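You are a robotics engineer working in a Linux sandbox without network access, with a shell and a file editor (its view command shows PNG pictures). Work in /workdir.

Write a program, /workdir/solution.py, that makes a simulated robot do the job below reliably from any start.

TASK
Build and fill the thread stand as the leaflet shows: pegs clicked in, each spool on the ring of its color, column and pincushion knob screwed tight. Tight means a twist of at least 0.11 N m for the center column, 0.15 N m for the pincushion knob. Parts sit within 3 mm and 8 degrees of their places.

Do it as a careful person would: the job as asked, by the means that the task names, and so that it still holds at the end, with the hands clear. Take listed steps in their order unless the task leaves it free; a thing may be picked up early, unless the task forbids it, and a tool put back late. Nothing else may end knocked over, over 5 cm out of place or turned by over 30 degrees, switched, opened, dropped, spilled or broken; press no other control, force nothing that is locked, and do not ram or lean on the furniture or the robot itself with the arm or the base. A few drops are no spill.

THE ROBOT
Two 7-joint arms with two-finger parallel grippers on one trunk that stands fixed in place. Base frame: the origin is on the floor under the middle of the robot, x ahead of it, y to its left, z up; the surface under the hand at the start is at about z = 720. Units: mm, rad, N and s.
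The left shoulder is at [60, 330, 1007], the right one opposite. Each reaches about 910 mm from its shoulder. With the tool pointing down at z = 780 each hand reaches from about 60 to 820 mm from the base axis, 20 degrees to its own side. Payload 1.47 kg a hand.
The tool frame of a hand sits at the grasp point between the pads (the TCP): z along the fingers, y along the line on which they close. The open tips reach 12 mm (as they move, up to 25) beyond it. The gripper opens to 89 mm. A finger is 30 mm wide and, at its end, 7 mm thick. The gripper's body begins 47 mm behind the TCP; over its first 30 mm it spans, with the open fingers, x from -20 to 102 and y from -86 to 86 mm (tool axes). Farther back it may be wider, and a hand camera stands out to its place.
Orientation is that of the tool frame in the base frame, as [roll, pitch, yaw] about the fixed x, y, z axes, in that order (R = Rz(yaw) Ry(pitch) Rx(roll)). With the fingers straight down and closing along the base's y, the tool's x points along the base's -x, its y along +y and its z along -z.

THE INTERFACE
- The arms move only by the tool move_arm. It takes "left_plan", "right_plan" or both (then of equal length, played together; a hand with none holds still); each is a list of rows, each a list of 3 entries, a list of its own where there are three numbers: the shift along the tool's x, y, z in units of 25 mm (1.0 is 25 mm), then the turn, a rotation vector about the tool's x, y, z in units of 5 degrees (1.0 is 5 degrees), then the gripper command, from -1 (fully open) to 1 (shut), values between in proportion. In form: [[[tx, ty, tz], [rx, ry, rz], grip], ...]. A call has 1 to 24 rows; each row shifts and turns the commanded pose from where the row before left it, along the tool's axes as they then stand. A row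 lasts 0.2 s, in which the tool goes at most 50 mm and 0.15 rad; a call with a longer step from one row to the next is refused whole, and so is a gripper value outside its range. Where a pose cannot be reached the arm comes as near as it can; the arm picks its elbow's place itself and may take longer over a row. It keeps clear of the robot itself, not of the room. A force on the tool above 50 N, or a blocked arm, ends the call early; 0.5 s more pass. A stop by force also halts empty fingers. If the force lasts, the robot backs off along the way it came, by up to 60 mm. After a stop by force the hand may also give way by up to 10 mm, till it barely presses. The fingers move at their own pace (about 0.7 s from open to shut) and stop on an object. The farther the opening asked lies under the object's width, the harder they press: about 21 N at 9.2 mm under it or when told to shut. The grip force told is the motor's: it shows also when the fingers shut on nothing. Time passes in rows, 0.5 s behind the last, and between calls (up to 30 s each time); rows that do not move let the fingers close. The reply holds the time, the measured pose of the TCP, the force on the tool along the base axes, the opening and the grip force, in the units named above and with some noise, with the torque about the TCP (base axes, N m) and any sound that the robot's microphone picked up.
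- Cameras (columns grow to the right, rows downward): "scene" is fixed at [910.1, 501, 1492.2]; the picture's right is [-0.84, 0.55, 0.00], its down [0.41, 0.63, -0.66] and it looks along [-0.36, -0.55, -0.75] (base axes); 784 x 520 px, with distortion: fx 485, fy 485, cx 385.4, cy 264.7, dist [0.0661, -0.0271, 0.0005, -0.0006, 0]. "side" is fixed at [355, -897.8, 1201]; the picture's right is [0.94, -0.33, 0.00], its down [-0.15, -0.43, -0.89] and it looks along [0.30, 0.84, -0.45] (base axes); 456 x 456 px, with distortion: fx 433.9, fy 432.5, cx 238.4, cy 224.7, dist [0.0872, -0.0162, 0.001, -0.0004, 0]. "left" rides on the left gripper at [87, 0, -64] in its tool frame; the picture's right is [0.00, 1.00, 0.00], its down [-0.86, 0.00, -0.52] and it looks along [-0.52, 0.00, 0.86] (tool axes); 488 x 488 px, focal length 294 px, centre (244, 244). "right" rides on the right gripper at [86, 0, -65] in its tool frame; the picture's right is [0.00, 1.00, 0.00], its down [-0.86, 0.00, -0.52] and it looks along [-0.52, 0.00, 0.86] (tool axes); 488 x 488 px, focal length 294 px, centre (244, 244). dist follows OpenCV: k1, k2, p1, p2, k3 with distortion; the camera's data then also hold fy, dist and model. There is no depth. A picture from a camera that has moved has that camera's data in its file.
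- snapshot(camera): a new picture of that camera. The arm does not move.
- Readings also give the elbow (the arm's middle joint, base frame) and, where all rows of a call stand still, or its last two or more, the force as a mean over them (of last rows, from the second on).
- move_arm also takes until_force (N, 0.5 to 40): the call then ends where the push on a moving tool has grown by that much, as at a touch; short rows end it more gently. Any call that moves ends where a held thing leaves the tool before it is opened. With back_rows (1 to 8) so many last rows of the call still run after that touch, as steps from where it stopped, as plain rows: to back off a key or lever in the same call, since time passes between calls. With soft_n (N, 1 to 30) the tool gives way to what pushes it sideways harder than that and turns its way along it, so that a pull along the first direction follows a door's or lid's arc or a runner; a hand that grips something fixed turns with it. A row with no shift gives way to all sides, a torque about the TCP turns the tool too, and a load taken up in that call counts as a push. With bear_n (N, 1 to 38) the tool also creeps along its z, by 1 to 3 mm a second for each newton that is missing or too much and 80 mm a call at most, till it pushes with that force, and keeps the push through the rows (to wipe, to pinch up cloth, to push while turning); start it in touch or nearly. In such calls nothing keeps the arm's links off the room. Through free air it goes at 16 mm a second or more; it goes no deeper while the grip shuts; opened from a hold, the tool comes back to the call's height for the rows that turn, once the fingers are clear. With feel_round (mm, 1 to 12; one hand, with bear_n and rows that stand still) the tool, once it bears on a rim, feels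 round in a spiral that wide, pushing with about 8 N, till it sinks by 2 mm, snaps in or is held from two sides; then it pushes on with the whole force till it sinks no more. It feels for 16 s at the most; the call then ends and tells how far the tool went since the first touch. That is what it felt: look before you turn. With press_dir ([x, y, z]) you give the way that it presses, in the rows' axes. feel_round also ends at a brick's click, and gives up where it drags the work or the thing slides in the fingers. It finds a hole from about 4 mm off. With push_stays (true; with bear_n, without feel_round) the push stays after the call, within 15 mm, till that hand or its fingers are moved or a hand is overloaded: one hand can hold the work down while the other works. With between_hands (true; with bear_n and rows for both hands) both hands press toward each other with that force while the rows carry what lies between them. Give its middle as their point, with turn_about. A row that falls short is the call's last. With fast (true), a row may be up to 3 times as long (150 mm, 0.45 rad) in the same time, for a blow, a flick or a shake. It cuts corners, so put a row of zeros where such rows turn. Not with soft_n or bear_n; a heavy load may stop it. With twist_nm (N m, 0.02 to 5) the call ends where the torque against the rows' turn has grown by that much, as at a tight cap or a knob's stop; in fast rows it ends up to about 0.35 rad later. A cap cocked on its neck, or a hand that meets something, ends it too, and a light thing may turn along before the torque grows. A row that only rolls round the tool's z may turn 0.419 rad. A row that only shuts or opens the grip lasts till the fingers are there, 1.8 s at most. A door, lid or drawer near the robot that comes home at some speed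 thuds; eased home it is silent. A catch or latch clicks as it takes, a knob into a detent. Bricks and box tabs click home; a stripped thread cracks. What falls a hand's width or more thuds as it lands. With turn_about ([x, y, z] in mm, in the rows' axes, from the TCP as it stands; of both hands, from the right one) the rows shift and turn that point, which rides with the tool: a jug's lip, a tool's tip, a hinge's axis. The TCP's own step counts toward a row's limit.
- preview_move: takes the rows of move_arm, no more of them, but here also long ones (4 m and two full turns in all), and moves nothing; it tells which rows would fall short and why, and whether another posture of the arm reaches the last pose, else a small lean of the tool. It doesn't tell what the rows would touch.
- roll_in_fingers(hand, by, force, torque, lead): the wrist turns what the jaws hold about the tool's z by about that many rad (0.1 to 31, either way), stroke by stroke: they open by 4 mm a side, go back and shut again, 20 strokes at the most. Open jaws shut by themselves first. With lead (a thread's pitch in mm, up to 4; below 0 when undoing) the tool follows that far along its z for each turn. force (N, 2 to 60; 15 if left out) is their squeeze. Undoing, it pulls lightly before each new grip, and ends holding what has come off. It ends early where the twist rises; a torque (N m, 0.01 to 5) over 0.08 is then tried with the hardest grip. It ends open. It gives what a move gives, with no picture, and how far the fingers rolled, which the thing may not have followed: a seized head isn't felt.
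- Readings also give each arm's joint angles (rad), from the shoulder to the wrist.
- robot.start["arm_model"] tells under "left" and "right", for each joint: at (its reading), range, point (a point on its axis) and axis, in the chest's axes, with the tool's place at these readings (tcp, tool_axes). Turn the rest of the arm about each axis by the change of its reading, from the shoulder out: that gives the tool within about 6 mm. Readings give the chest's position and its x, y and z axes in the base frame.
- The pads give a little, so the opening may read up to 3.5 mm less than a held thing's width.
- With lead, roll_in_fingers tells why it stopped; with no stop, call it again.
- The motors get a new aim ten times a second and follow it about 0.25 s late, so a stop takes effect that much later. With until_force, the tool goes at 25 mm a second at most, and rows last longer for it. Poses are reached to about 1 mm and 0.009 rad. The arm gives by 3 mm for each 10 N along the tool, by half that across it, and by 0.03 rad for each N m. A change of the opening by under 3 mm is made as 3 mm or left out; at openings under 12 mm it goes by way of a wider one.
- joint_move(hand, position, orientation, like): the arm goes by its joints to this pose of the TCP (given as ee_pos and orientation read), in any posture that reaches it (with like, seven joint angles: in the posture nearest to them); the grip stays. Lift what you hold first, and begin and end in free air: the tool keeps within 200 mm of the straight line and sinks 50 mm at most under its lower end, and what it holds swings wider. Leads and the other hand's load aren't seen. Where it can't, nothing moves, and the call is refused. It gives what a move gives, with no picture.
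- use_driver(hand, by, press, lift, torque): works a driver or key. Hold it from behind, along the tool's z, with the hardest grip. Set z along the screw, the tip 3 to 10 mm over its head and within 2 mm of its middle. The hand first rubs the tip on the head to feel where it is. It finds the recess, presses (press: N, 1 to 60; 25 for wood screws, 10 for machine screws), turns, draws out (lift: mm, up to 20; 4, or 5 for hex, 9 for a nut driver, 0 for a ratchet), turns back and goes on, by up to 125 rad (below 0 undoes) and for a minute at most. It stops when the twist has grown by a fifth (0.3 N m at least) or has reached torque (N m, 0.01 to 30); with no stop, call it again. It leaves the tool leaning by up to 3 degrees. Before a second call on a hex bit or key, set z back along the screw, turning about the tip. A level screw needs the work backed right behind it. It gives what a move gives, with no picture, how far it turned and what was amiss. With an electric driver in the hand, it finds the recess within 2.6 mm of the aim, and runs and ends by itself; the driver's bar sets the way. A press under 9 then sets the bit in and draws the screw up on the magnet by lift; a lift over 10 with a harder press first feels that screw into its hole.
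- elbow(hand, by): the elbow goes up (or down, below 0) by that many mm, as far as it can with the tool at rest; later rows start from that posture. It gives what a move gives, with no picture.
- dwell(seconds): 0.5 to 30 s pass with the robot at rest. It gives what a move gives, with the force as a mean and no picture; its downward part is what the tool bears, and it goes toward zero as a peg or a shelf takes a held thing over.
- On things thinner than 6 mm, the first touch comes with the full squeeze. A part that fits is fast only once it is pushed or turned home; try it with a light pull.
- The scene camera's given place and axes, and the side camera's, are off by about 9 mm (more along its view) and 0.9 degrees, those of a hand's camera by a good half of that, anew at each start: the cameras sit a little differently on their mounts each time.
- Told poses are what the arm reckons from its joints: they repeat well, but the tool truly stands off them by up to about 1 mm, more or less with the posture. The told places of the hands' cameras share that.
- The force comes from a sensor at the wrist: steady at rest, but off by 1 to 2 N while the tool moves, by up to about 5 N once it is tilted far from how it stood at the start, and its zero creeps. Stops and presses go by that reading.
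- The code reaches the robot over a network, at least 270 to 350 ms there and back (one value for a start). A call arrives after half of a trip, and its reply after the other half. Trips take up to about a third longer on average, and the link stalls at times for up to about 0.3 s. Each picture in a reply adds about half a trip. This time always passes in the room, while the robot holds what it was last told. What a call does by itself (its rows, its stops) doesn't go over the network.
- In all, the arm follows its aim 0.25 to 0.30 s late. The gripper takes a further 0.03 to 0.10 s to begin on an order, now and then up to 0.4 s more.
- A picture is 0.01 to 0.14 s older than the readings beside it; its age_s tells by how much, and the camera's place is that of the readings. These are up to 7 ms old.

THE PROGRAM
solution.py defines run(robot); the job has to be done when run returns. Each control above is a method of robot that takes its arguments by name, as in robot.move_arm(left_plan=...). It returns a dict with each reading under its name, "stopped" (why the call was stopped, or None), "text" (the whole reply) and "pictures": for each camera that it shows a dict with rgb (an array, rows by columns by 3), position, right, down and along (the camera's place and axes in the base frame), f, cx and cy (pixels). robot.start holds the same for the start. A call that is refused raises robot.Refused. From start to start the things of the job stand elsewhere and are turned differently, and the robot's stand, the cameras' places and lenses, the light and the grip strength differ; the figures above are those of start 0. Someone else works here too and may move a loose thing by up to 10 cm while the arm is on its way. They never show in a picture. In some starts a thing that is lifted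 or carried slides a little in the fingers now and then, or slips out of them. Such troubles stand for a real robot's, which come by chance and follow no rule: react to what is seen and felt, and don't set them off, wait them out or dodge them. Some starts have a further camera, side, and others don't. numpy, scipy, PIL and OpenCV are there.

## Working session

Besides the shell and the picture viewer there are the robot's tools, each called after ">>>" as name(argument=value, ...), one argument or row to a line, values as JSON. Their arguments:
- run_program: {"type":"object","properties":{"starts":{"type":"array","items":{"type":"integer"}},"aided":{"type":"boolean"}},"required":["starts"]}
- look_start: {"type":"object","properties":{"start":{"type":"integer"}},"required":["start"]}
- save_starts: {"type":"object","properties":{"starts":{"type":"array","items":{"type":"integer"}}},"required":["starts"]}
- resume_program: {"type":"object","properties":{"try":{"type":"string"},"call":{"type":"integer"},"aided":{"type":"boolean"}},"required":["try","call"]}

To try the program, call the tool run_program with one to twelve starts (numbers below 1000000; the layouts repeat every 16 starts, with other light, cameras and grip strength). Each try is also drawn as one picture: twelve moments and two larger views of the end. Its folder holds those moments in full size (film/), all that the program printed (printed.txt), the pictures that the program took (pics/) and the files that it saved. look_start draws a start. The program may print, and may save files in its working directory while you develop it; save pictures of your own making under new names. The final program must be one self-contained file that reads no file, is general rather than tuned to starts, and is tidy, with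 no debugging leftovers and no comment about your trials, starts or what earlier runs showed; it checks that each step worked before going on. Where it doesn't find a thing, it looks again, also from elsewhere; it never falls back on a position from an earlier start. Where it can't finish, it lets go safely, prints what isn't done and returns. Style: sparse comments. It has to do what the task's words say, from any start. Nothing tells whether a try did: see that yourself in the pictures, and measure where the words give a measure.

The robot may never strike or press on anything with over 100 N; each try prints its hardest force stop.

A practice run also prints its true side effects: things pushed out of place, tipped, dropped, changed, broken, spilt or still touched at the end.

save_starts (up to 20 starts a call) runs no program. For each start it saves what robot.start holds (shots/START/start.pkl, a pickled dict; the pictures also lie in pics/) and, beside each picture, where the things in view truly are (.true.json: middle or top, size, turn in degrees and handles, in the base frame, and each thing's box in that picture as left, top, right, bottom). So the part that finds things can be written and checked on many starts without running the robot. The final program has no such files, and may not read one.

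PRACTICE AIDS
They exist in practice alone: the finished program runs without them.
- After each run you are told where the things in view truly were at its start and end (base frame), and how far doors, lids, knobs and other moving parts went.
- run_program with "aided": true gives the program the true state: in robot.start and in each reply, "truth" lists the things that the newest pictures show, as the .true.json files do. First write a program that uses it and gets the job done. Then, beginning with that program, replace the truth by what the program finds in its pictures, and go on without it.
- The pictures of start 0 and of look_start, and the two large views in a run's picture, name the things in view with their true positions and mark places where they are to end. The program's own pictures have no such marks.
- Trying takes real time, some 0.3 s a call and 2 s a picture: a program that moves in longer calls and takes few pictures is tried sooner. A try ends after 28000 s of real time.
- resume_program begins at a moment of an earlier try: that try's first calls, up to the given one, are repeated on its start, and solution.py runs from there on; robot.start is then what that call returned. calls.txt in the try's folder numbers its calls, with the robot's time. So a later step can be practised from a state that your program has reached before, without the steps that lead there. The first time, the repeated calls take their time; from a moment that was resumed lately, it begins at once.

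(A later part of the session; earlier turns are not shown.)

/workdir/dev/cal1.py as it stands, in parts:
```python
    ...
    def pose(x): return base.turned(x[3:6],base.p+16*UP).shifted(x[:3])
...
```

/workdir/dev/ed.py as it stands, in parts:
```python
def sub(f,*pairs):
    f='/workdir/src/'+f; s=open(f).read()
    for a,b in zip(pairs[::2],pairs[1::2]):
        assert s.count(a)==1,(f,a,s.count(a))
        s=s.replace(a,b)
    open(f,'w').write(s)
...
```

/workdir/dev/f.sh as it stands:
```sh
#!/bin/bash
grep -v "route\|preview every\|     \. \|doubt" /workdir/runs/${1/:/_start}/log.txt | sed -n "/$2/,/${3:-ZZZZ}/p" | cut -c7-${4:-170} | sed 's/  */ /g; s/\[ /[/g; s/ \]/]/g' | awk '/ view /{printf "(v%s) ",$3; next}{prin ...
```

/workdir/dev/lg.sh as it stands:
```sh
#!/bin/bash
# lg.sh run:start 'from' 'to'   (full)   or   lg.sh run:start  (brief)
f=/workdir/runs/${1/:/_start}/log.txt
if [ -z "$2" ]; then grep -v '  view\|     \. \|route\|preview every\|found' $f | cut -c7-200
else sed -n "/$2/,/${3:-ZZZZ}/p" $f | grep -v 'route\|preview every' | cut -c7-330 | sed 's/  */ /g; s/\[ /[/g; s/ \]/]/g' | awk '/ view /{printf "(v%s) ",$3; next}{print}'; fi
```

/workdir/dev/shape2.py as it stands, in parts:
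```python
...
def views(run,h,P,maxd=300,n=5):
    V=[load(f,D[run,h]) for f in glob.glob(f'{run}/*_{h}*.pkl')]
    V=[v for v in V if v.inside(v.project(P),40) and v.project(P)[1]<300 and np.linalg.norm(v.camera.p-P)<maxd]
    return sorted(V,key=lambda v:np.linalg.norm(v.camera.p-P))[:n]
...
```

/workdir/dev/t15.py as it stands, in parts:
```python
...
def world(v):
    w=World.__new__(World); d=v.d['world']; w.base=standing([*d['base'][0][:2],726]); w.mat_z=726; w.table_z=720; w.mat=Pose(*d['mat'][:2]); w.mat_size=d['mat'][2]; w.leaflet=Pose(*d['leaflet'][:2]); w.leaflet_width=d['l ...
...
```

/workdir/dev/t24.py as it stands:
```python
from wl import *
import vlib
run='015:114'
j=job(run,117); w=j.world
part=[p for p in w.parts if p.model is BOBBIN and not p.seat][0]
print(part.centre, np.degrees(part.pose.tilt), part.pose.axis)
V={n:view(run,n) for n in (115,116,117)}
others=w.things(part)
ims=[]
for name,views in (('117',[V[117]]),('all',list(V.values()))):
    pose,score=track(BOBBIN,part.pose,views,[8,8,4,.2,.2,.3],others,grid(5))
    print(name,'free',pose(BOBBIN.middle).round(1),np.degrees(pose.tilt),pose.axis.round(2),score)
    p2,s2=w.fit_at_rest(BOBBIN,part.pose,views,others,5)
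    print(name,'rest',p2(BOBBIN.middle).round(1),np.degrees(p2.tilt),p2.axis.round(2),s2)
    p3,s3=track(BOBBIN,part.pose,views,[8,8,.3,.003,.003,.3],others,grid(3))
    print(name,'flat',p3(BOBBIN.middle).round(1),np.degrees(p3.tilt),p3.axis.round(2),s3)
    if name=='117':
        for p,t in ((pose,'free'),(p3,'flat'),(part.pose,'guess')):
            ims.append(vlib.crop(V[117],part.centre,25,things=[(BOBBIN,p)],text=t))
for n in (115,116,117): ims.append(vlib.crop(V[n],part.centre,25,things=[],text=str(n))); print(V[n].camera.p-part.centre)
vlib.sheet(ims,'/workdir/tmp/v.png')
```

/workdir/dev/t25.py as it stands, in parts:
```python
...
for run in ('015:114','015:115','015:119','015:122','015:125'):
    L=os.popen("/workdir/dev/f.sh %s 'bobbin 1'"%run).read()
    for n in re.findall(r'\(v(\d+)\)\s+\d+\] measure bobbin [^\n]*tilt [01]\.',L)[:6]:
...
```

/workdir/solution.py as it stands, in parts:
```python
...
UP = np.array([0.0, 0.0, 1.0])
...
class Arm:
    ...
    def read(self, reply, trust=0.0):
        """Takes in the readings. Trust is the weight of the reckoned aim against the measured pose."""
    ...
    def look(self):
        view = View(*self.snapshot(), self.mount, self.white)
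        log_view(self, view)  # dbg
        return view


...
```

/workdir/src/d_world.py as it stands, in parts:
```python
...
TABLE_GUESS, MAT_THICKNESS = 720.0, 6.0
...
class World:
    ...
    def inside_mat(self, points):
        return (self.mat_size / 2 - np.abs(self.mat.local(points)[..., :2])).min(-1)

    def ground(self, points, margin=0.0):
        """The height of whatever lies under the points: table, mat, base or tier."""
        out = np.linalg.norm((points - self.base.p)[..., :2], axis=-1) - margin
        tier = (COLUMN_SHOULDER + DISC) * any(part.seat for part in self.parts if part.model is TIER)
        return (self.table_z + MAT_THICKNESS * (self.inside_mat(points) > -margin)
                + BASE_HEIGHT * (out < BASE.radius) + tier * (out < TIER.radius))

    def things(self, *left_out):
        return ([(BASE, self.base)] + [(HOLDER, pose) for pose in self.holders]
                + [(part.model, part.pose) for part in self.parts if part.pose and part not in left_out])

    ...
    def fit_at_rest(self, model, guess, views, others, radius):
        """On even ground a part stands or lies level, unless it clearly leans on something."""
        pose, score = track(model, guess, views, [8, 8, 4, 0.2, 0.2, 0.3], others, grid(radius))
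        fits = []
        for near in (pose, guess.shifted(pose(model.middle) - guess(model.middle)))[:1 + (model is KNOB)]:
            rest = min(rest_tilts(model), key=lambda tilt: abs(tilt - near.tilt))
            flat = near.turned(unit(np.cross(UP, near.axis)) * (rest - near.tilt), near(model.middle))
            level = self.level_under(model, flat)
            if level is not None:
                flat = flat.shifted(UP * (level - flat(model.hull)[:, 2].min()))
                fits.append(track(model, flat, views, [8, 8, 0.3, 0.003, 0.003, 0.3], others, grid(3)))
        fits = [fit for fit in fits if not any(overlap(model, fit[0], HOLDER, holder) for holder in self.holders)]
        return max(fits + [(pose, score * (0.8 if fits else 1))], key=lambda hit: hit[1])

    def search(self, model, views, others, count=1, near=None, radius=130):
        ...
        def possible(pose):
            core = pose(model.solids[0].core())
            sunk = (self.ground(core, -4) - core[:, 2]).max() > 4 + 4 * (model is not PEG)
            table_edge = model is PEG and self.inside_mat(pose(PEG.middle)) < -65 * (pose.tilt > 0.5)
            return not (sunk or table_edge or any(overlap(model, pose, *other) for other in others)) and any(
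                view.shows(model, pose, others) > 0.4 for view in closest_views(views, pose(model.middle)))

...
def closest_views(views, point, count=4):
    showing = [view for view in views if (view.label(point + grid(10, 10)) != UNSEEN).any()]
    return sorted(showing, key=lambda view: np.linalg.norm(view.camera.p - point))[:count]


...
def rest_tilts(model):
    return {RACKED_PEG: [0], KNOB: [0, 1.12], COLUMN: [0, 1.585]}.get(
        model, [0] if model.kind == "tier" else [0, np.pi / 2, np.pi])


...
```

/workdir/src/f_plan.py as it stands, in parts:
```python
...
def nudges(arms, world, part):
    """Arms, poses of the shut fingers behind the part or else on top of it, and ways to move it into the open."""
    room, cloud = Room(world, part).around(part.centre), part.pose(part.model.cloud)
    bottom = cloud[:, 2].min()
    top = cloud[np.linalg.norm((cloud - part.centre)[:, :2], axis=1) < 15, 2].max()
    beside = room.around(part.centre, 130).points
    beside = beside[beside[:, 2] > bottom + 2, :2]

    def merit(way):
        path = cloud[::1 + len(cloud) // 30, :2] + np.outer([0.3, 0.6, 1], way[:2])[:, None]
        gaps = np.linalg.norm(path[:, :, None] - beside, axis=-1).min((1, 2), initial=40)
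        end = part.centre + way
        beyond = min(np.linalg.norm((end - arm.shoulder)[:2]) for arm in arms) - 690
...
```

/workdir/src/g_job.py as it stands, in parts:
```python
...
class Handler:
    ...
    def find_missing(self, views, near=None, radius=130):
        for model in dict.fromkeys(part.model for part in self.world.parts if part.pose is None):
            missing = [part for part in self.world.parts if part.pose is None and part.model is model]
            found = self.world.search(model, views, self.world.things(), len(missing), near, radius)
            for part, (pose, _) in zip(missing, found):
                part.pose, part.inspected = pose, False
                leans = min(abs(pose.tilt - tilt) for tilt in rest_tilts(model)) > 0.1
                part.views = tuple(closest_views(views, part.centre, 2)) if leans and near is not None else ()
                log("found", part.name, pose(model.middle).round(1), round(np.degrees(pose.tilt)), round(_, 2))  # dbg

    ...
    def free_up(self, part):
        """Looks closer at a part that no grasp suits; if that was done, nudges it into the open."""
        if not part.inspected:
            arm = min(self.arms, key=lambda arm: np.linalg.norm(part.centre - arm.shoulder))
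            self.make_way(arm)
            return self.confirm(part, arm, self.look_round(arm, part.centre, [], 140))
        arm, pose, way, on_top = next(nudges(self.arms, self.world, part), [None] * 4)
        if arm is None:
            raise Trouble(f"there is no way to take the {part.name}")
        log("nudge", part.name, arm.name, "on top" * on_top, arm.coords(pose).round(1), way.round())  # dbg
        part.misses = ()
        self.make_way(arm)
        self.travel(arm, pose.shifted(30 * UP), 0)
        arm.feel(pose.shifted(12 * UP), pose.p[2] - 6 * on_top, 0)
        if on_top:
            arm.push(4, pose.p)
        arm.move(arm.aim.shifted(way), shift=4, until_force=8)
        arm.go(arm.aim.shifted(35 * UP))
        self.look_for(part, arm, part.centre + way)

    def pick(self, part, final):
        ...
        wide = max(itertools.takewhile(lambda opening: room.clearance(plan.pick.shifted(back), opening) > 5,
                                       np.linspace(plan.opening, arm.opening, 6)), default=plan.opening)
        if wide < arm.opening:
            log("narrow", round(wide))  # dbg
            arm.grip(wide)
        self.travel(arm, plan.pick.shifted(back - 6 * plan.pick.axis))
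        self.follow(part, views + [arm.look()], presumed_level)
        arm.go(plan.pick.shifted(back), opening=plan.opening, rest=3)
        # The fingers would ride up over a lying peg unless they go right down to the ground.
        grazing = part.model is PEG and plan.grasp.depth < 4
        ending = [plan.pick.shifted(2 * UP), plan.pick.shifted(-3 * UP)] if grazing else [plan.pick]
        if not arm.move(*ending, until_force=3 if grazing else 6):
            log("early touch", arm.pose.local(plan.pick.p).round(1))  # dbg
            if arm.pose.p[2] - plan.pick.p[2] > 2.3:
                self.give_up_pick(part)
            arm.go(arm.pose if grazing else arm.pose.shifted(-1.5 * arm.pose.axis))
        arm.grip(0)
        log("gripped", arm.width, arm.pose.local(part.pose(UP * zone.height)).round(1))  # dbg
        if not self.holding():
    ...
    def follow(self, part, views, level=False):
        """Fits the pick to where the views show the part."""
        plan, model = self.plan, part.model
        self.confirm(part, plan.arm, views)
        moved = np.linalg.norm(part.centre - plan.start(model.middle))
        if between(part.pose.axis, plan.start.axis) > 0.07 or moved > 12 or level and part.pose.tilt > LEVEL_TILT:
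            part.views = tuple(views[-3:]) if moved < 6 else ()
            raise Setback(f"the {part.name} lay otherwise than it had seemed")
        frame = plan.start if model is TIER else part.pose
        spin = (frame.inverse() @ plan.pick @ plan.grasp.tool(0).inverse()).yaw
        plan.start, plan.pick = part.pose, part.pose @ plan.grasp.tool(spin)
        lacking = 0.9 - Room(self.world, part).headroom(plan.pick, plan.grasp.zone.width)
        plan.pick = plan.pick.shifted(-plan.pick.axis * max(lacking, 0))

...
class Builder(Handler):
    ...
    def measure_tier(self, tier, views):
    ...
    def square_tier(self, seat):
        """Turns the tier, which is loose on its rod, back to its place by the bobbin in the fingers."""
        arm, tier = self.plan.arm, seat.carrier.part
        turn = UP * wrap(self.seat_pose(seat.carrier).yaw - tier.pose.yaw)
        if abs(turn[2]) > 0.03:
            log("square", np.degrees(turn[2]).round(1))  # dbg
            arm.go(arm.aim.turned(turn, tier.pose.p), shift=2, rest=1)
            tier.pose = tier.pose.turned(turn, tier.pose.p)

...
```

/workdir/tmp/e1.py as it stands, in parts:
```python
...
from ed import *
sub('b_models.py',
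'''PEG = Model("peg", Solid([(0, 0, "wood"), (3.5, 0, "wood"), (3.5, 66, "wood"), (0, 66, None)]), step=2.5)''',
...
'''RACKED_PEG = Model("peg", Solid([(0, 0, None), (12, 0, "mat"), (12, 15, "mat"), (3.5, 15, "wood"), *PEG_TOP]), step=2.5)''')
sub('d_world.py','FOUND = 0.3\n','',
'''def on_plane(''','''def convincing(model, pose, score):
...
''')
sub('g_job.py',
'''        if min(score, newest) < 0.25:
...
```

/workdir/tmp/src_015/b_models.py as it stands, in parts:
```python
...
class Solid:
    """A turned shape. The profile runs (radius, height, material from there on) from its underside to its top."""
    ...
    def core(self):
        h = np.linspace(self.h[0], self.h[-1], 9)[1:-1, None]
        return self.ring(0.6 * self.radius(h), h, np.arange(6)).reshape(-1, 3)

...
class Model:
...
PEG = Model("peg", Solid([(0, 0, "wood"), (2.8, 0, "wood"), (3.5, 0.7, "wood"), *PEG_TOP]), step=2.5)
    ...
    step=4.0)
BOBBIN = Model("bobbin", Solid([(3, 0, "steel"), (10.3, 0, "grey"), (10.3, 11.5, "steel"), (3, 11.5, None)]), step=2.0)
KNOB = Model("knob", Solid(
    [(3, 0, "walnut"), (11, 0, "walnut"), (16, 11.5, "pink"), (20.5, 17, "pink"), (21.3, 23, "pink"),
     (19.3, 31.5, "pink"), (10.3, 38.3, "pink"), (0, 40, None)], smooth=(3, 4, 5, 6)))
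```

View /workdir/tmp/v.png

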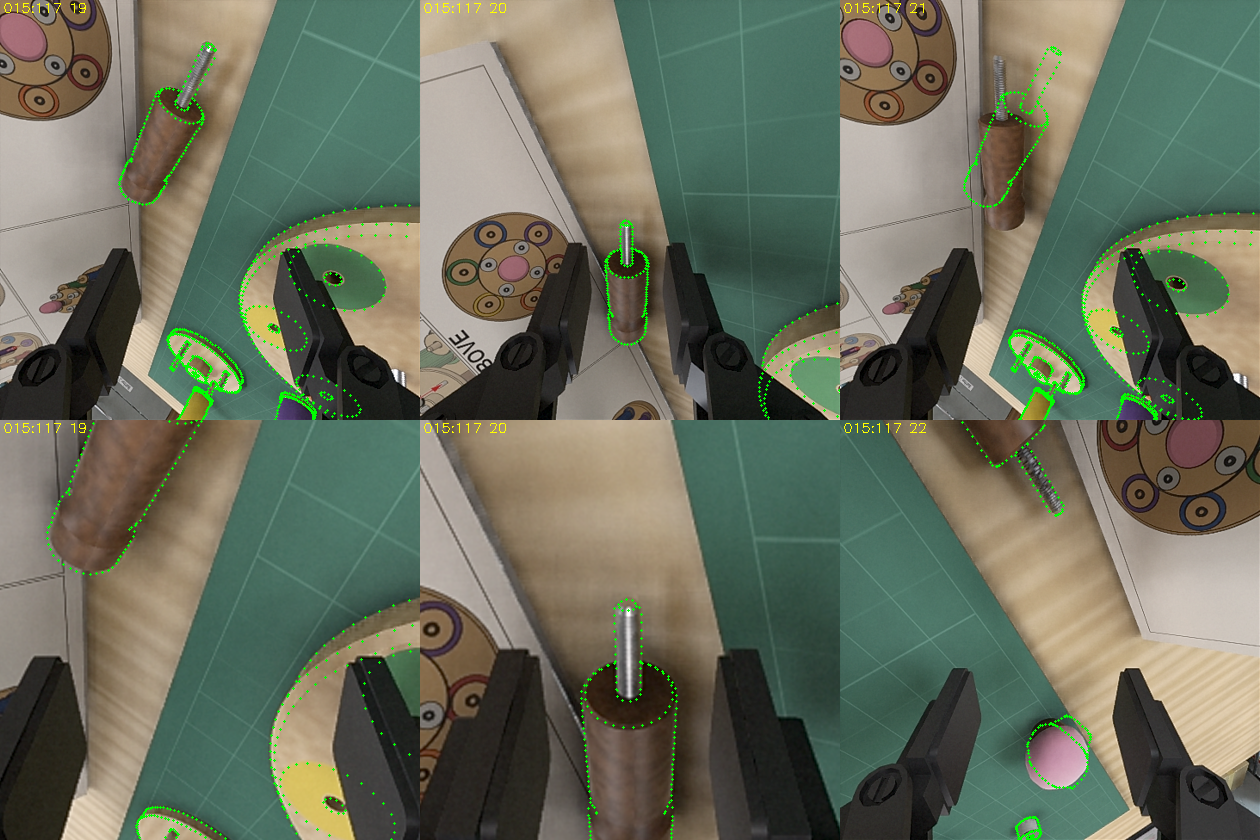

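```bash
cd /workdir; grep -l -E "\] (nudge|drag) " runs/01[2-5]*/log.txt; dev/lg.sh 015:117 'center column' | grep -A9 'nudge column right on top' | cut -c1-200; for f in $(grep -l -E "\] drag " runs/01[2-4]*/log.txt); do echo $f; grep -A12 -m1 -E "\] drag " $f | cut -c1-190; done
```

```text
runs/013_start54/log.txt
runs/013_start57/log.txt
runs/014_start100/log.txt
runs/014_start102/log.txt
runs/014_start103/log.txt
runs/014_start105/log.txt
runs/015_start114/log.txt
runs/015_start117/log.txt
 257] nudge column right on top [848.3 -74.6 770.2 -2.4 0.5 -0.5] [-34. -29. 0.]
 290] . r [848.3 -74.1 799.] [-2.38 0.52 -0.55] F [0.1 -0.4 0.4] T 0.05 w 0.0 21.1 q [0.2 -1.]
 291] . r [847.9 -74.8 782.8] [-2.38 0.52 -0.55] F [0. -0.3 0.2] T 0.04 w 0.0 21.0 q [0.2 -1.]
 293] . r [848.7 -73.9 770.2] [-2.38 0.52 -0.54] F [0.1 -0.3 1.1] T 0.04 w 0.0 20.7 q [0.2 -1.] | stopped in row 7 (right hand): TOUCH
 295] . r [848.1 -74.4 770.2] [-2.39 0.52 -0.55] F [0.1 0.5 3.8] T 0.03 w 0.0 20.1 q [0.2 -1.]
 298] . r [813.4 -103.6 768.3] [-2.39 0.51 -0.54] F [0.2 -0.1 0.4] T 0.04 w 0.0 20.6 q [0.3 -1.2]
 300] . r [813. -104.4 801.6] [-2.39 0.51 -0.54] F [0.1 -0.1 0.2] T 0.02 w 0.0 21.5 q [0.3 -1.2]
 303] . r [768.6 -158.4 855.8] [-2.27 0.19 -0.16] F [-0.1 -0.3 0.4] T 0.02 w 88.8 0.0 q [-0.1 -0.8]
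(v27)  305] . r [734.3 -199.9 818.7] [-2.27 0.38 -0.32] F [-0.4 -0.1 0.3] T 0.01 w 88.8 0.1 q [0.1 -1.2]
(v28)  305] found column [851.6 -73.6 729.5] 91 0.48
runs/013_start54/log.txt
[3737  1677] drag knob right [789.5 -54.3 787.4  -1.9   0.5  -0.2] [-34. -29.   0.]
[3737  1677] route 0 1 [789.53 -54.35 817.45  -1.94   0.47  -0.18]
[3746  1684]     . r [789.6 -54.5 817.2] [-1.94  0.47 -0.18] F [0.2 0.9 0.8] T -0.03 w 0.0 22.5 q [ 0.  -1.2]
[3749  1686]     . r [789.5 -54.4 793.9] [-1.94  0.47 -0.18] F [0.1 1.  0.9] T -0.03 w 0.0 22.9 q [ 0.  -1.2]
[3752  1688]     . r [789.5 -54.4 786.7] [-1.94  0.46 -0.18] F [0.3 0.6 1.3] T -0.03 w 0.0 22.4 q [ 0.  -1.2] | stopped in row 5 (right hand): TOUCH
[3755  1689]     . r [789.6 -54.4 786.7] [-1.94  0.47 -0.18] F [0.2 0.8 3.7] T -0.06 w 0.0 23.1 q [ 0.1 -1.2]
[3757  1690]     . r [789.8 -54.2 786.6] [-1.94  0.47 -0.18] F [0.1 1.  4.7] T -0.03 w 0.0 23.2 q [ 0.1 -1.2]
[3766  1693]     . r [754.  -83.2 782.2] [-1.94  0.47 -0.18] F [0.  0.9 0.8] T -0.04 w 0.0 22.7 q [ 0.1 -1.3]
[3769  1695]     . r [753.6 -83.5 816.1] [-1.94  0.47 -0.18] F [0.4 0.9 0.7] T -0.01 w 0.0 22.8 q [ 0.1 -1.3]
[3769  1695] route 0 1 [ 737.51 -156.65  869.95   -1.8     0.     -0.  ]
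[3773  1698]     . r [ 737.8 -156.7  870.2] [-1.81 -0.   -0.  ] F [0.2 1.  0.7] T -0.01 w 88.7 0.1 q [-0.1 -1.1]
[3774  1698]   view 208 right
[3774  1698] route 0 1 [ 724.6  -210.86  817.41   -1.8     0.49   -0.12]
runs/013_start57/log.txt
[ 554   158] drag column right [751.7 -51.1 776.6  -1.8   0.2  -0.1] [ -8. -44.   0.]
[ 554   158] route 0 1 [751.66 -51.14 806.6   -1.77   0.24  -0.05]
[ 564   168]     . r [751.6 -51.1 806.2] [-1.78  0.25 -0.05] F [-0.1 -0.1  0.2] T 0.01 w 0.0 21.9 q [-0.2 -1.2]
[ 567   169]     . r [751.7 -50.8 783.5] [-1.78  0.24 -0.05] F [-0.3  0.2  0.6] T -0.01 w 0.0 22.1 q [-0.2 -1.2]
[ 571   171]     . r [752.4 -51.2 777.6] [-1.78  0.25 -0.05] F [-0.1  0.   0.7] T 0.0 w 0.0 22.1 q [-0.1 -1.2] | stopped in row 5 (right hand): TOUCH
[ 575   172]     . r [751.3 -51.4 777.9] [-1.77  0.25 -0.06] F [1.  0.3 5. ] T 0.03 w 0.0 21.6 q [-0.1 -1.2]
[ 583   174]     . r [742.5 -96.2 774.4] [-1.78  0.25 -0.05] F [ 0.  -0.2  0.5] T 0.01 w 0.0 22.4 q [-0.1 -1.3]
[ 585   176]     . r [742.5 -95.  808.4] [-1.78  0.25 -0.05] F [0.  0.3 0.3] T 0.01 w 0.0 22.3 q [-0.1 -1.3]
[ 585   176] route 0 1 [ 732.12 -177.06  869.96   -1.71    0.     -0.  ]
[ 588   178]     . r [ 732.7 -177.6  869.8] [-1.71  0.    0.  ] F [0.1 0.2 0.6] T 0.0 w 88.8 0.1 q [-0.2 -1.3]
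[ 589   178]   view 25 right
[ 589   178] route 0 1 [ 724.52 -232.27  817.43   -1.71    0.5    -0.07]
[ 592   181]     . r [ 724.4 -232.7  816.8] [-1.71  0.49 -0.07] F [-0.2  0.2  0.4] T 0.01 w 88.8 0.1 q [-0.  -1.8]
runs/014_start100/log.txt
[2911   965] drag peg right [ 697.9 -123.9  772.8   -3.2    0.    -0. ] [ -8. -44.   0.]
[2911   965] route 0 16 [ 697.93 -123.93  802.83   -3.19    0.     -0.  ]
[2940   993]     . r [ 698.4 -123.4  801.9] [-3.19  0.    0.  ] F [ 0.1 -0.2  0.1] T 0.01 w 0.0 20.2 q [-0.2  0.3]
[2942   994]     . r [ 698.3 -123.5  801.9] [-3.19  0.    0.  ] F [ 0.  -0.4  0.5] T 0.01 w 0.0 20.3 q [-0.2  0.3]
[2943   995]     . r [ 698.1 -123.2  779. ] [-3.19 -0.    0.  ] F [-0.3 -0.4  0.5] T 0.02 w 0.0 20.5 q [-0.2  0.3]
[2948   997]     . r [ 698.6 -124.3  773.2] [-3.19  0.   -0.  ] F [ 0.1 -0.7  1. ] T 0.01 w 0.0 21.8 q [-0.2  0.3] | stopped in row 5 (right hand): TOUCH
[2954   998]     . r [ 698.  -124.3  773.2] [-3.19  0.   -0.01] F [ 0.7 -0.8  4.1] T 0.01 w 0.0 22.3 q [-0.2  0.3]
[2964  1001]     . r [ 688.9 -169.   769.8] [-3.19  0.   -0.  ] F [ 0.2 -0.3  0.6] T 0.0 w 0.0 20.5 q [-0.2  0.2]
[2965  1002]     . r [ 689.6 -168.6  805.7] [-3.19  0.   -0.  ] F [ 0.  -0.3  1. ] T 0.01 w 0.0 20.2 q [-0.2  0.2]
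[2965  1002] route 0 7 [ 615.19 -164.97  886.87   -3.19    0.     -0.  ]
[2968  1004]     . r [ 614.4 -164.6  885.9] [-3.18 -0.   -0.  ] F [ 0.1 -0.4  0.8] T 0.01 w 88.3 0.1 q [-0.2  0.3]
[2970  1004]   view 91 right
[2970  1004] route 0 1 [ 694.39 -186.73  886.38   -4.49    0.24    0.06]
runs/014_start102/log.txt
[3216  1004] drag peg right [573.7 129.7 760.   -3.5  -0.1  -0.2] [34. 29.  0.]
[3216  1004] route 0 1 [500.   560.   920.     1.98   0.    -0.  ]
[3240  1031]     . l [498.7 560.3 920.7] [1.98 0.   0.  ] F [ 0.1 -0.2 -0.7] T 0.01 w 88.9 0.0 q [-0.9 -1.8]
[3240  1031] route 0 3 [573.66 129.74 790.    -3.51  -0.09  -0.23]
[3246  1036]     . r [573.1 129.9 790.8] [-3.51 -0.09 -0.23] F [ 0.  -0.2  0.2] T 0.01 w 0.0 19.6 q [-0.1  1.3]
[3248  1037]     . r [572.5 129.6 767.2] [-3.51 -0.09 -0.23] F [-0.3  0.  -0.1] T 0.01 w 0.0 19.6 q [-0.1  1.3]
[3252  1039]     . r [574.3 130.1 759.9] [-3.51 -0.09 -0.23] F [0.  0.  0.8] T 0.0 w 0.0 19.1 q [-0.1  1.3] | stopped in row 5 (right hand): TOUCH
[3259  1040]     . r [574.1 130.1 759.7] [-3.51 -0.08 -0.24] F [0.7 0.5 3.6] T -0.01 w 0.0 19.9 q [-0.1  1.3]
[3266  1043]     . r [606.4 157.6 756.5] [-3.51 -0.09 -0.23] F [-0.4 -0.2  0.4] T 0.03 w 0.0 19.8 q [-0.1  1.2]
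[3268  1044]     . r [607.4 157.9 792.2] [-3.51 -0.09 -0.24] F [-0.3  0.2  0.9] T -0.01 w 0.0 19.7 q [-0.1  1.2]
[3268  1044] route 0 1 [531.38 192.88 871.04  -3.58   0.    -0.  ]
[3271  1046]     . r [531.3 193.  870.4] [-3.58 -0.   -0.  ] F [-0.4 -0.4  0.3] T 0.0 w 88.9 0.1 q [-0.   1.3]
[3272  1046]   view 94 right
runs/014_start103/log.txt
[2977   891] drag peg left [806.2 132.5 760.9   2.   -0.4  -0.2] [-42.  15.   0.]
[2977   891] route 0 4 [806.22 132.49 790.88   2.04  -0.45  -0.23]
[2999   913]     . l [806.1 132.5 791. ] [ 2.04 -0.44 -0.23] F [ 0.5 -0.1  0.5] T -0.05 w 0.0 16.7 q [-0.  -1.3]
[3004   914]     . l [806.4 132.9 768.6] [ 2.04 -0.45 -0.23] F [0.5 0.  0.8] T -0.05 w 0.0 16.8 q [-0.  -1.3]
[3008   916]     . l [806.  132.3 760.9] [ 2.04 -0.44 -0.23] F [ 0.5 -0.2  1.5] T -0.04 w 0.0 16.2 q [-0.  -1.3] | stopped in row 5 (left hand): TOUCH
[3014   917]     . l [806.2 132.4 760.6] [ 2.04 -0.45 -0.23] F [ 0.7 -0.5  3.6] T -0.05 w 0.0 16.6 q [-0.  -1.3]
[3019   919]     . l [806.2 132.5 760.6] [ 2.04 -0.45 -0.23] F [ 0.8 -0.5  4.5] T -0.05 w 0.0 16.6 q [-0.  -1.3]
[3026   921]     . l [762.9 148.2 756.6] [ 2.05 -0.44 -0.23] F [0.5 0.1 0.5] T -0.05 w 0.0 16.9 q [ 0.  -1.4]
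[3029   923]     . l [763.6 147.6 791.5] [ 2.05 -0.44 -0.23] F [0.4 0.  0.4] T -0.03 w 0.0 16.1 q [-0.  -1.4]
[3029   923] route 0 1 [738.45 218.89 870.53   1.91   0.    -0.  ]
[3033   926]     . l [739.2 218.6 870. ] [1.92 0.   0.  ] F [0.2 0.2 0.9] T -0.02 w 88.8 0.0 q [-0.2 -1.1]
[3035   926]   view 75 left
[3035   926] route 0 1 [719.67 271.37 818.     1.91  -0.47  -0.17]
runs/014_start105/log.txt
[3329  1025] drag peg right [ 611.8 -153.   768.5   -0.2    0.    -0. ] [ 34. -29.   0.]
[3329  1025] route 0 4 [ 611.79 -152.97  798.53   -0.19    0.     -0.  ]
[3361  1052]     . r [ 612.2 -153.3  798.8] [-0.19  0.   -0.  ] F [-0.4  0.  -0.1] T 0.01 w 0.0 18.5 q [-0.5 -2.9]
[3364  1054]     . r [ 612.  -152.9  776.1] [-0.19  0.   -0.  ] F [-0.1 -0.2 -0.5] T 0.01 w 0.0 18.2 q [-0.5 -2.9]
[3369  1055]     . r [ 611.9 -152.8  768.5] [-0.18  0.   -0.  ] F [-0.4 -0.3  0.7] T 0.0 w 0.0 18.3 q [-0.5 -2.9] | stopped in row 5 (right hand): TOUCH
[3375  1057]     . r [ 611.9 -153.3  768.3] [-0.18  0.   -0.  ] F [0.  0.4 2.7] T 0.01 w 0.0 17.8 q [-0.5 -2.9]
[3383  1059]     . r [ 645.6 -182.3  765.9] [-0.18  0.   -0.  ] F [-0.4  0.   0.1] T 0.01 w 0.0 17.9 q [-0.5 -3. ]
[3385  1060]     . r [ 644.8 -182.4  800.4] [-0.18 -0.   -0.  ] F [-0.7  0.   0. ] T 0.01 w 0.0 17.4 q [-0.5 -2.9]
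[3385  1060] route 0 1 [ 710.09 -221.28  869.99   -0.55    0.     -0.  ]
[3387  1062]     . r [ 709.6 -222.   870.3] [-0.56 -0.    0.  ] F [-0.4 -0.3 -0.1] T 0.01 w 88.8 0.1 q [-0.6 -2.6]
[3389  1062]   view 95 right
[3389  1062] route 0 1 [ 630.12 -171.94  869.49   -0.55   -0.13   -0.21]
[3391  1064]     . r [ 630.3 -172.2  868.9] [-0.55 -0.13 -0.21] F [ 0.1 -0.1 -0.4] T 0.0 w 88.8 0.1 q [-0.8 -2.4]
```

```bash
cd /workdir; cat > tmp/e.py <<'E'
import sys; sys.path.insert(0,'/workdir/dev')
from ed import *
sub('b_models.py','''BOBBIN = Model("bobbin", Solid([(3, 0, "steel"), (10.3, 0, "grey"), (10.3, 11.5, "steel"), (3, 11.5, None)]), step=2.0)
''','''BOBBIN = Model("bobbin", Solid(
    [(3, 0, "steel"), (10.3, 0, "grey"), (10.3, 1, None), (9.4, 1, "grey"), (9.4, 10.5, None), (10.3, 10.5, "grey"),
     (10.3, 11.5, "steel"), (3, 11.5, None)]), step=2.0)
''')
sub('d_world.py','''        return max(fits + [(pose, score * (0.8 if fits else 1))], key=lambda hit: hit[1])
''','''        credit = 0.8 - 0.04 * max(self.sunk(pose(model.hull)) - 2, 0) if fits else 1
        return max(fits + [(pose, score * credit)], key=lambda hit: hit[1])
''','''            core = pose(model.solids[0].core())
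            sunk = (self.ground(core, -4) - core[:, 2]).max() > 4 + 4 * (model is not PEG)
''','''            sunk = self.sunk(pose(model.solids[0].core())) > 4 + 4 * (model is not PEG)
''','''    def things(self, *left_out):
''','''    def sunk(self, points):
        return (self.ground(points, -4) - points[:, 2]).max()

    def things(self, *left_out):
''')
sub('f_plan.py','''    bottom = cloud[:, 2].min()
''','''    bottom = max(cloud[:, 2].min(), world.table_z + MAT_THICKNESS * (world.inside_mat(part.centre) > 0))
''')
sub('g_job.py','''        # The fingers would ride up over a lying peg unless they go right down to the ground.
        grazing = part.model is PEG and plan.grasp.depth < 4
''','''        # The fingers would ride up over a lying peg or rod unless they go right down to the ground.
        grazing = zone.width < 10 and plan.grasp.depth < 4
''','''            part.views = tuple(views[-3:]) if moved < 6 else ()
''','''            part.views, part.inspected = (tuple(views[-3:]), True) if moved < 6 else ((), False)
''','''shift=4, until_force=8)''','''shift=4, until_force=14 if on_top else 8)''',
'''                leans = min(abs(pose.tilt - tilt) for tilt in rest_tilts(model)) > 0.1
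                part.views = tuple(closest_views(views, part.centre, 2)) if leans and near is not None else ()
''','''                tricky = part.misses or min(abs(pose.tilt - tilt) for tilt in rest_tilts(model)) > 0.1
                part.views = tuple(closest_views(views, part.centre, 2)) if tricky and near is not None else ()
''')
E
python3 tmp/e.py && cd dev && python3 t24.py && python3 t18.py 35 36 40 2>&1 | tail -50 | cut -c1-200; cat x_inj.py
```

```text
[ 693.73641206 -321.25564078  735.73552103] 89.99726495960235 [ 0.71684701 -0.69723049  0.00004774]
117 free [ 693.8 -320.5  735.3] 94.34237384625851 [ 0.71 -0.7  -0.08] 0.5948126186964539
117 rest [ 694.3 -321.   735.8] 89.99603897047923 [ 0.72 -0.69  0.  ] 0.5870977893347701
117 flat [ 694.3 -321.   735.8] 89.99276259543777 [ 0.73 -0.69  0.  ] 0.5882164749611513
all free [ 693.9 -321.1  735.4] 91.18907484594112 [ 0.72 -0.69 -0.02] 0.7043936655979792
all rest [ 694.  -321.1  735.6] 89.99291092395174 [ 0.72 -0.69  0.  ] 0.700997585564633
all flat [ 694.  -321.1  735.5] 89.99122571853376 [ 0.72 -0.69  0.  ] 0.7003644910468796
[-15.67743056  52.40861902 206.4664199 ]
[-27.95985861 159.33202032 181.20171091]
[ 13.69961912 -10.24577873 132.19484792]
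35 19 39s 0 0 1 0 1 0 1 1 1 1 0 0 0 0 2 2 2 0 0
   false pegs [] 21
   false pegs [] 16
36 19 35s 0 0 0 1 1 0 3 1 0 1 0 0 0 1 4 3 0 3 0
   false pegs [] 19
   false pegs [([470.0, -311.0, 719.0], 89, 0.5)] 16
40 19 56s 1 1 1 0 0 0 1 1 0 4 0 0 0 1 1 1 0 0 2
   false pegs [] 19
   false pegs [] 17
import random as _random, resource as _resource
P_FAULT=0.7
class Faulty:
    def __init__(s,robot): s.robot=robot; s.left=None; s.rng=_random.Random(START)
    def __getattr__(s,k): return getattr(s.robot,k)
    def snapshot(s,**kw):
        r=s.robot.snapshot(**kw); _S['truth']=r.get('truth'); return r
    def move_arm(s,**kw):
        job=_S['job']; arm=job.plan and job.plan.arm; key=arm and arm.name+'_plan'
        if not(arm and arm.held and s.left is not None and key in kw and len(kw)==1 and job.holding()): return s.robot.move_arm(**kw)
        rows=kw[key]
        for i,r in enumerate(rows):
            s.left-=25*np.linalg.norm(r[0])
            if s.left<0 and i<20:
                s.left=None; g=1-2*(arm.width+16)/89
                tail=[[r[0],r[1],g] for r in rows[i:i+2]]
                tail+=[[[0,0,0],[0,0,0],g]]*(3-len(tail))
                s.robot.move_arm(**{key:rows[:i]+tail})
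                reply=dict(s.robot.move_arm(**{key:[[[0,0,0],[0,0,0],1.0]]})); reply['stopped']='injected'
                log('FAULT drop',arm.held.name,reply[arm.name+'_ee_pos'])
                return reply
        return s.robot.move_arm(**kw)
def _init3(self,robot): _S['job']=self; _init(self,Faulty(robot))
Handler.__init__=_init3
_fill=Builder.fill; _done=set()
def _fill2(self,seat):
    F=self.robot; F.left=F.rng.uniform(25,260) if F.rng.random()<P_FAULT else None
    log('rss',_resource.getrusage(_resource.RUSAGE_SELF).ru_maxrss//1024,'fault at',F.left and round(F.left))
    if seat.carrier and not seat.carrier.part or seat.model.color and 'peg at '+seat.model.color not in _done or seat.model is TIER and 'center column' not in _done: return
    try: _fill(self,seat); _done.add(seat.name)
    except (Trouble,F.Refused) as t: log('TROUBLE',t); print('TROUBLE',seat.name,t)
    except Exception: log_error()
Builder.fill=_fill2
```

```bash
cd /workdir; for s in 114 115 116 117 118 119 121 122 124 125 126 113; do echo "## $s"; dev/f.sh 015:$s 'bobbin tier' 2>/dev/null | grep -E 'carrier (tier|base)|square|twist' | awk '{ if ($0 ~ /carrier tier/) printf "t%s ", $(NF-1); else if ($0 ~ /carrier base/) printf "b%s ", $(NF-1); else if ($0 ~ /square/) printf "[sq %s] ", $NF; else printf "[tw %s] ", $(NF-1)}'; echo; done; ls runs/015_start118; tail -30 runs/015_start118/printed.txt
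```

```text
## 114
b30.5 b30.6 b30.5 t45.7 t45.5 t43.6 t43.4 t43.4 [sq 2.1] t44.9 t45.7 t45.6 t50.3 
## 115
b30.8 b30.8 b30.8 t46.1 t46.0 t44.7 t44.6 t44.6 t44.3 t44.7 t44.4 t44.2 t44.0 t44.2 t44.4 t44.8 t44.7 b30.8 t44.3 b30.9 t44.3 [tw 0.01] b30.9 t44.4 b30.9 t45.0 b30.9 t44.7 b31.2 t44.9 b31.9 t45.5 b31.9 t45.6 b31.9 t45.6 b32.0 t46.0 b32.0 t45.4 [tw 0.22] t45.0 
## 116
b30.3 b30.3 b30.3 t45.6 t45.5 t44.6 t45.4 t44.6 t41.3 t41.2 t40.7 [sq 4.6] t44.7 t44.6 t44.7 t45.1 t45.4 t45.3 b30.0 t45.3 b30.0 t45.1 b30.1 t45.2 b30.1 t45.2 b31.1 t46.3 b31.3 t46.5 b31.4 t46.6 b31.4 t46.4 b31.6 t46.8 [tw 0.2] t46.5 
## 117
b29.5 b29.5 b29.5 t44.5 t44.5 t44.2 t44.3 t44.2 t43.9 t44.3 t43.9 t44.5 t44.6 t44.5 t44.5 t44.1 t43.8 b29.5 t44.0 b29.5 t44.0 b29.7 t44.2 b29.8 t44.2 b29.8 t44.3 b29.8 t44.2 b29.8 t44.3 b29.9 t44.2 b29.9 t44.2 [tw 0.22] t44.3 
## 118
b29.9 b30.0 b30.0 t45.6 t45.3 t45.4 t45.8 t45.5 t46.1 t46.6 t46.4 t46.3 t46.0 t46.3 t48.5 t48.6 t48.6 b30.1 t48.2 b30.0 t48.0 b30.0 t47.9 b29.9 t48.4 b29.8 t47.8 b29.8 t48.2 b30.3 t48.7 b31.0 t49.3 b31.3 t49.2 [tw 0.2] t49.0 
## 119
b30.3 b30.3 b30.3 t45.4 t45.2 t42.2 t42.2 t42.0 [sq 3.3] t45.2 t45.3 t45.4 t46.0 t46.2 t46.2 t46.5 t46.9 t46.9 b30.3 t46.9 b30.3 t47.0 b30.2 t47.0 b30.1 t46.7 b30.1 t47.0 b30.1 t46.7 b30.2 t46.9 b30.2 t46.9 b30.2 t46.6 [tw 0.2] t46.6 
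## 121
b29.0 b29.0 b29.0 t44.1 t43.9 t44.4 t44.6 t44.3 t43.9 t44.4 t44.0 t44.6 t44.3 t44.4 t46.4 t46.8 t46.9 b29.0 t46.1 b28.0 t45.1 b27.9 t45.0 b27.9 t45.2 b28.7 t46.0 b28.7 t45.9 b28.7 t45.9 b28.6 t45.8 b28.8 t46.0 [tw 0.21] t46.1 
## 122
b29.7 b29.7 b29.7 t45.3 t45.0 t44.3 t44.0 t44.0 t42.6 t43.4 t42.8 [sq 1.9] t45.1 t45.2 t45.1 t46.5 t46.6 t46.7 b28.9 t45.3 b28.6 t45.0 b28.3 t44.8 b27.6 t43.9 b26.3 t42.5 b26.4 t42.7 b26.7 t43.0 b26.8 t42.9 b26.8 t42.9 [tw 0.2] t43.2 
## 124
b29.2 b29.1 b29.2 t44.1 t43.8 t43.7 t44.2 t43.7 t43.5 t43.8 t43.6 t43.7 t43.4 t43.6 t45.5 t45.9 t45.9 b29.3 t45.3 b29.3 t45.1 b29.2 t45.0 b29.3 t45.0 b29.2 t44.9 b29.2 t44.9 b28.9 t44.6 b28.8 t44.6 b28.9 t44.6 [tw 0.21] t44.3 
## 125
b29.6 b29.6 b29.5 t44.7 t44.5 t43.7 t43.7 t43.6 t44.8 t45.2 t45.1 t45.8 t45.6 t45.6 t45.3 t45.7 t45.7 b27.6 t43.1 b27.7 t43.4 b27.7 t43.4 b27.7 t43.7 b28.0 t43.8 b27.8 t43.7 b27.9 t43.5 b27.9 t43.5 b27.9 t43.3 [tw 0.21] t42.5 
## 126
b28.3 b28.3 b28.3 t43.5 t43.4 t43.6 t43.4 t43.4 t43.2 t43.7 t43.5 t43.9 t43.8 t43.8 t43.9 t44.0 t44.0 b27.7 t43.2 b27.7 t42.8 b27.6 t42.8 b27.6 t42.8 b28.4 t43.9 b28.3 t43.8 b28.8 t43.6 b28.8 t43.8 b27.6 t42.3 [tw 0.22] t42.5 
## 113
b28.3 b28.3 b28.2 t43.4 t43.4 t42.2 t43.7 t43.0 t40.8 t40.7 t41.2 [sq 2.0] t45.2 t45.4 t45.6 [sq -2.4] t45.6 t45.5 t45.6 b26.4 t43.3 b24.7 t41.6 b22.9 t40.4 b23.9 t41.1 b24.3 t40.9 b23.0 t40.5 b24.1 t41.2 b27.1 t44.0 b27.1 t43.9 [tw 0.21] t44.0 
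calls.txt
film
film.png
log.txt
pics
printed.txt
solution.py
v001.pkl
v002.pkl
v003.pkl
v004.pkl
v005.pkl
v006.pkl
v007.pkl
v008.pkl
v009.pkl
v010.pkl
v011.pkl
v012.pkl
v013.pkl
v014.pkl
v015.pkl
v016.pkl
v017.pkl
v018.pkl
v019.pkl
v020.pkl
v021.pkl
v022.pkl
v023.pkl
v024.pkl
v025.pkl
v026.pkl
v027.pkl
v028.pkl
v029.pkl
v030.pkl
v031.pkl
v032.pkl
v033.pkl
v034.pkl
v035.pkl
v036.pkl
v037.pkl
v038.pkl
v039.pkl
v040.pkl
v041.pkl
v042.pkl
v043.pkl
v044.pkl
v045.pkl
v046.pkl
v047.pkl
v048.pkl
v049.pkl
v050.pkl
v051.pkl
v052.pkl
v053.pkl
v054.pkl
v055.pkl
v056.pkl
v057.pkl
v058.pkl
v059.pkl
v060.pkl
v061.pkl
v062.pkl
v063.pkl
v064.pkl
v065.pkl
v066.pkl
v067.pkl
v068.pkl
v069.pkl
v070.pkl
v071.pkl
v072.pkl
v073.pkl
v074.pkl
v075.pkl
v076.pkl
v077.pkl
v078.pkl
v079.pkl
v080.pkl
v081.pkl
v082.pkl
v083.pkl
v084.pkl
v085.pkl
v086.pkl
v087.pkl
v088.pkl
v089.pkl
v090.pkl
v091.pkl
v092.pkl
v093.pkl
v094.pkl
v095.pkl
v096.pkl
v097.pkl
v098.pkl
v099.pkl
v100.pkl
v101.pkl
v102.pkl
v103.pkl
v104.pkl
v105.pkl
v106.pkl
v107.pkl
v108.pkl
v109.pkl
v110.pkl
v111.pkl
v112.pkl
v113.pkl
v114.pkl
v115.pkl
v116.pkl
v117.pkl
v118.pkl
v119.pkl
v120.pkl
v121.pkl
v122.pkl
v123.pkl
v124.pkl
v125.pkl
The thread stand is built and filled.
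```

```bash
cd /workdir; cat > tmp/e.py <<'E'
import sys; sys.path.insert(0,'/workdir/dev')
from ed import *
sub('g_job.py','''        arm, tier = self.plan.arm, seat.carrier.part
        turn = UP''','''        arm, tier = self.plan.arm, seat.carrier.part
        self.measure_tier(tier, [arm.look()])
        turn = UP''')
E
python3 tmp/e.py; sed -i "s/^P_FAULT=0.7/P_FAULT={'bobbin':0.6,'spool':0.2,'tier':0.25,'knob':0.25,'peg':0.0,'column':0.0}/; s/F.rng.random()<P_FAULT /F.rng.random()<P_FAULT[seat.model.kind] /" dev/x_inj.py; python3 dev/build.py dev/x_inj.py && python3 -c "import ast;ast.parse(open('solution.py').read())"; grep -n P_FAULT solution.py; cp -r src tmp/src_016; df -h /workdir | tail -1
```

```text
2153 lines
2122:P_FAULT={'bobbin':0.6,'spool':0.2,'tier':0.25,'knob':0.25,'peg':0.0,'column':0.0}
2147:    F=self.robot; F.left=F.rng.uniform(25,260) if F.rng.random()<P_FAULT[seat.model.kind] else None
/dev/vda        252G  7.4G   74G  10% /
```

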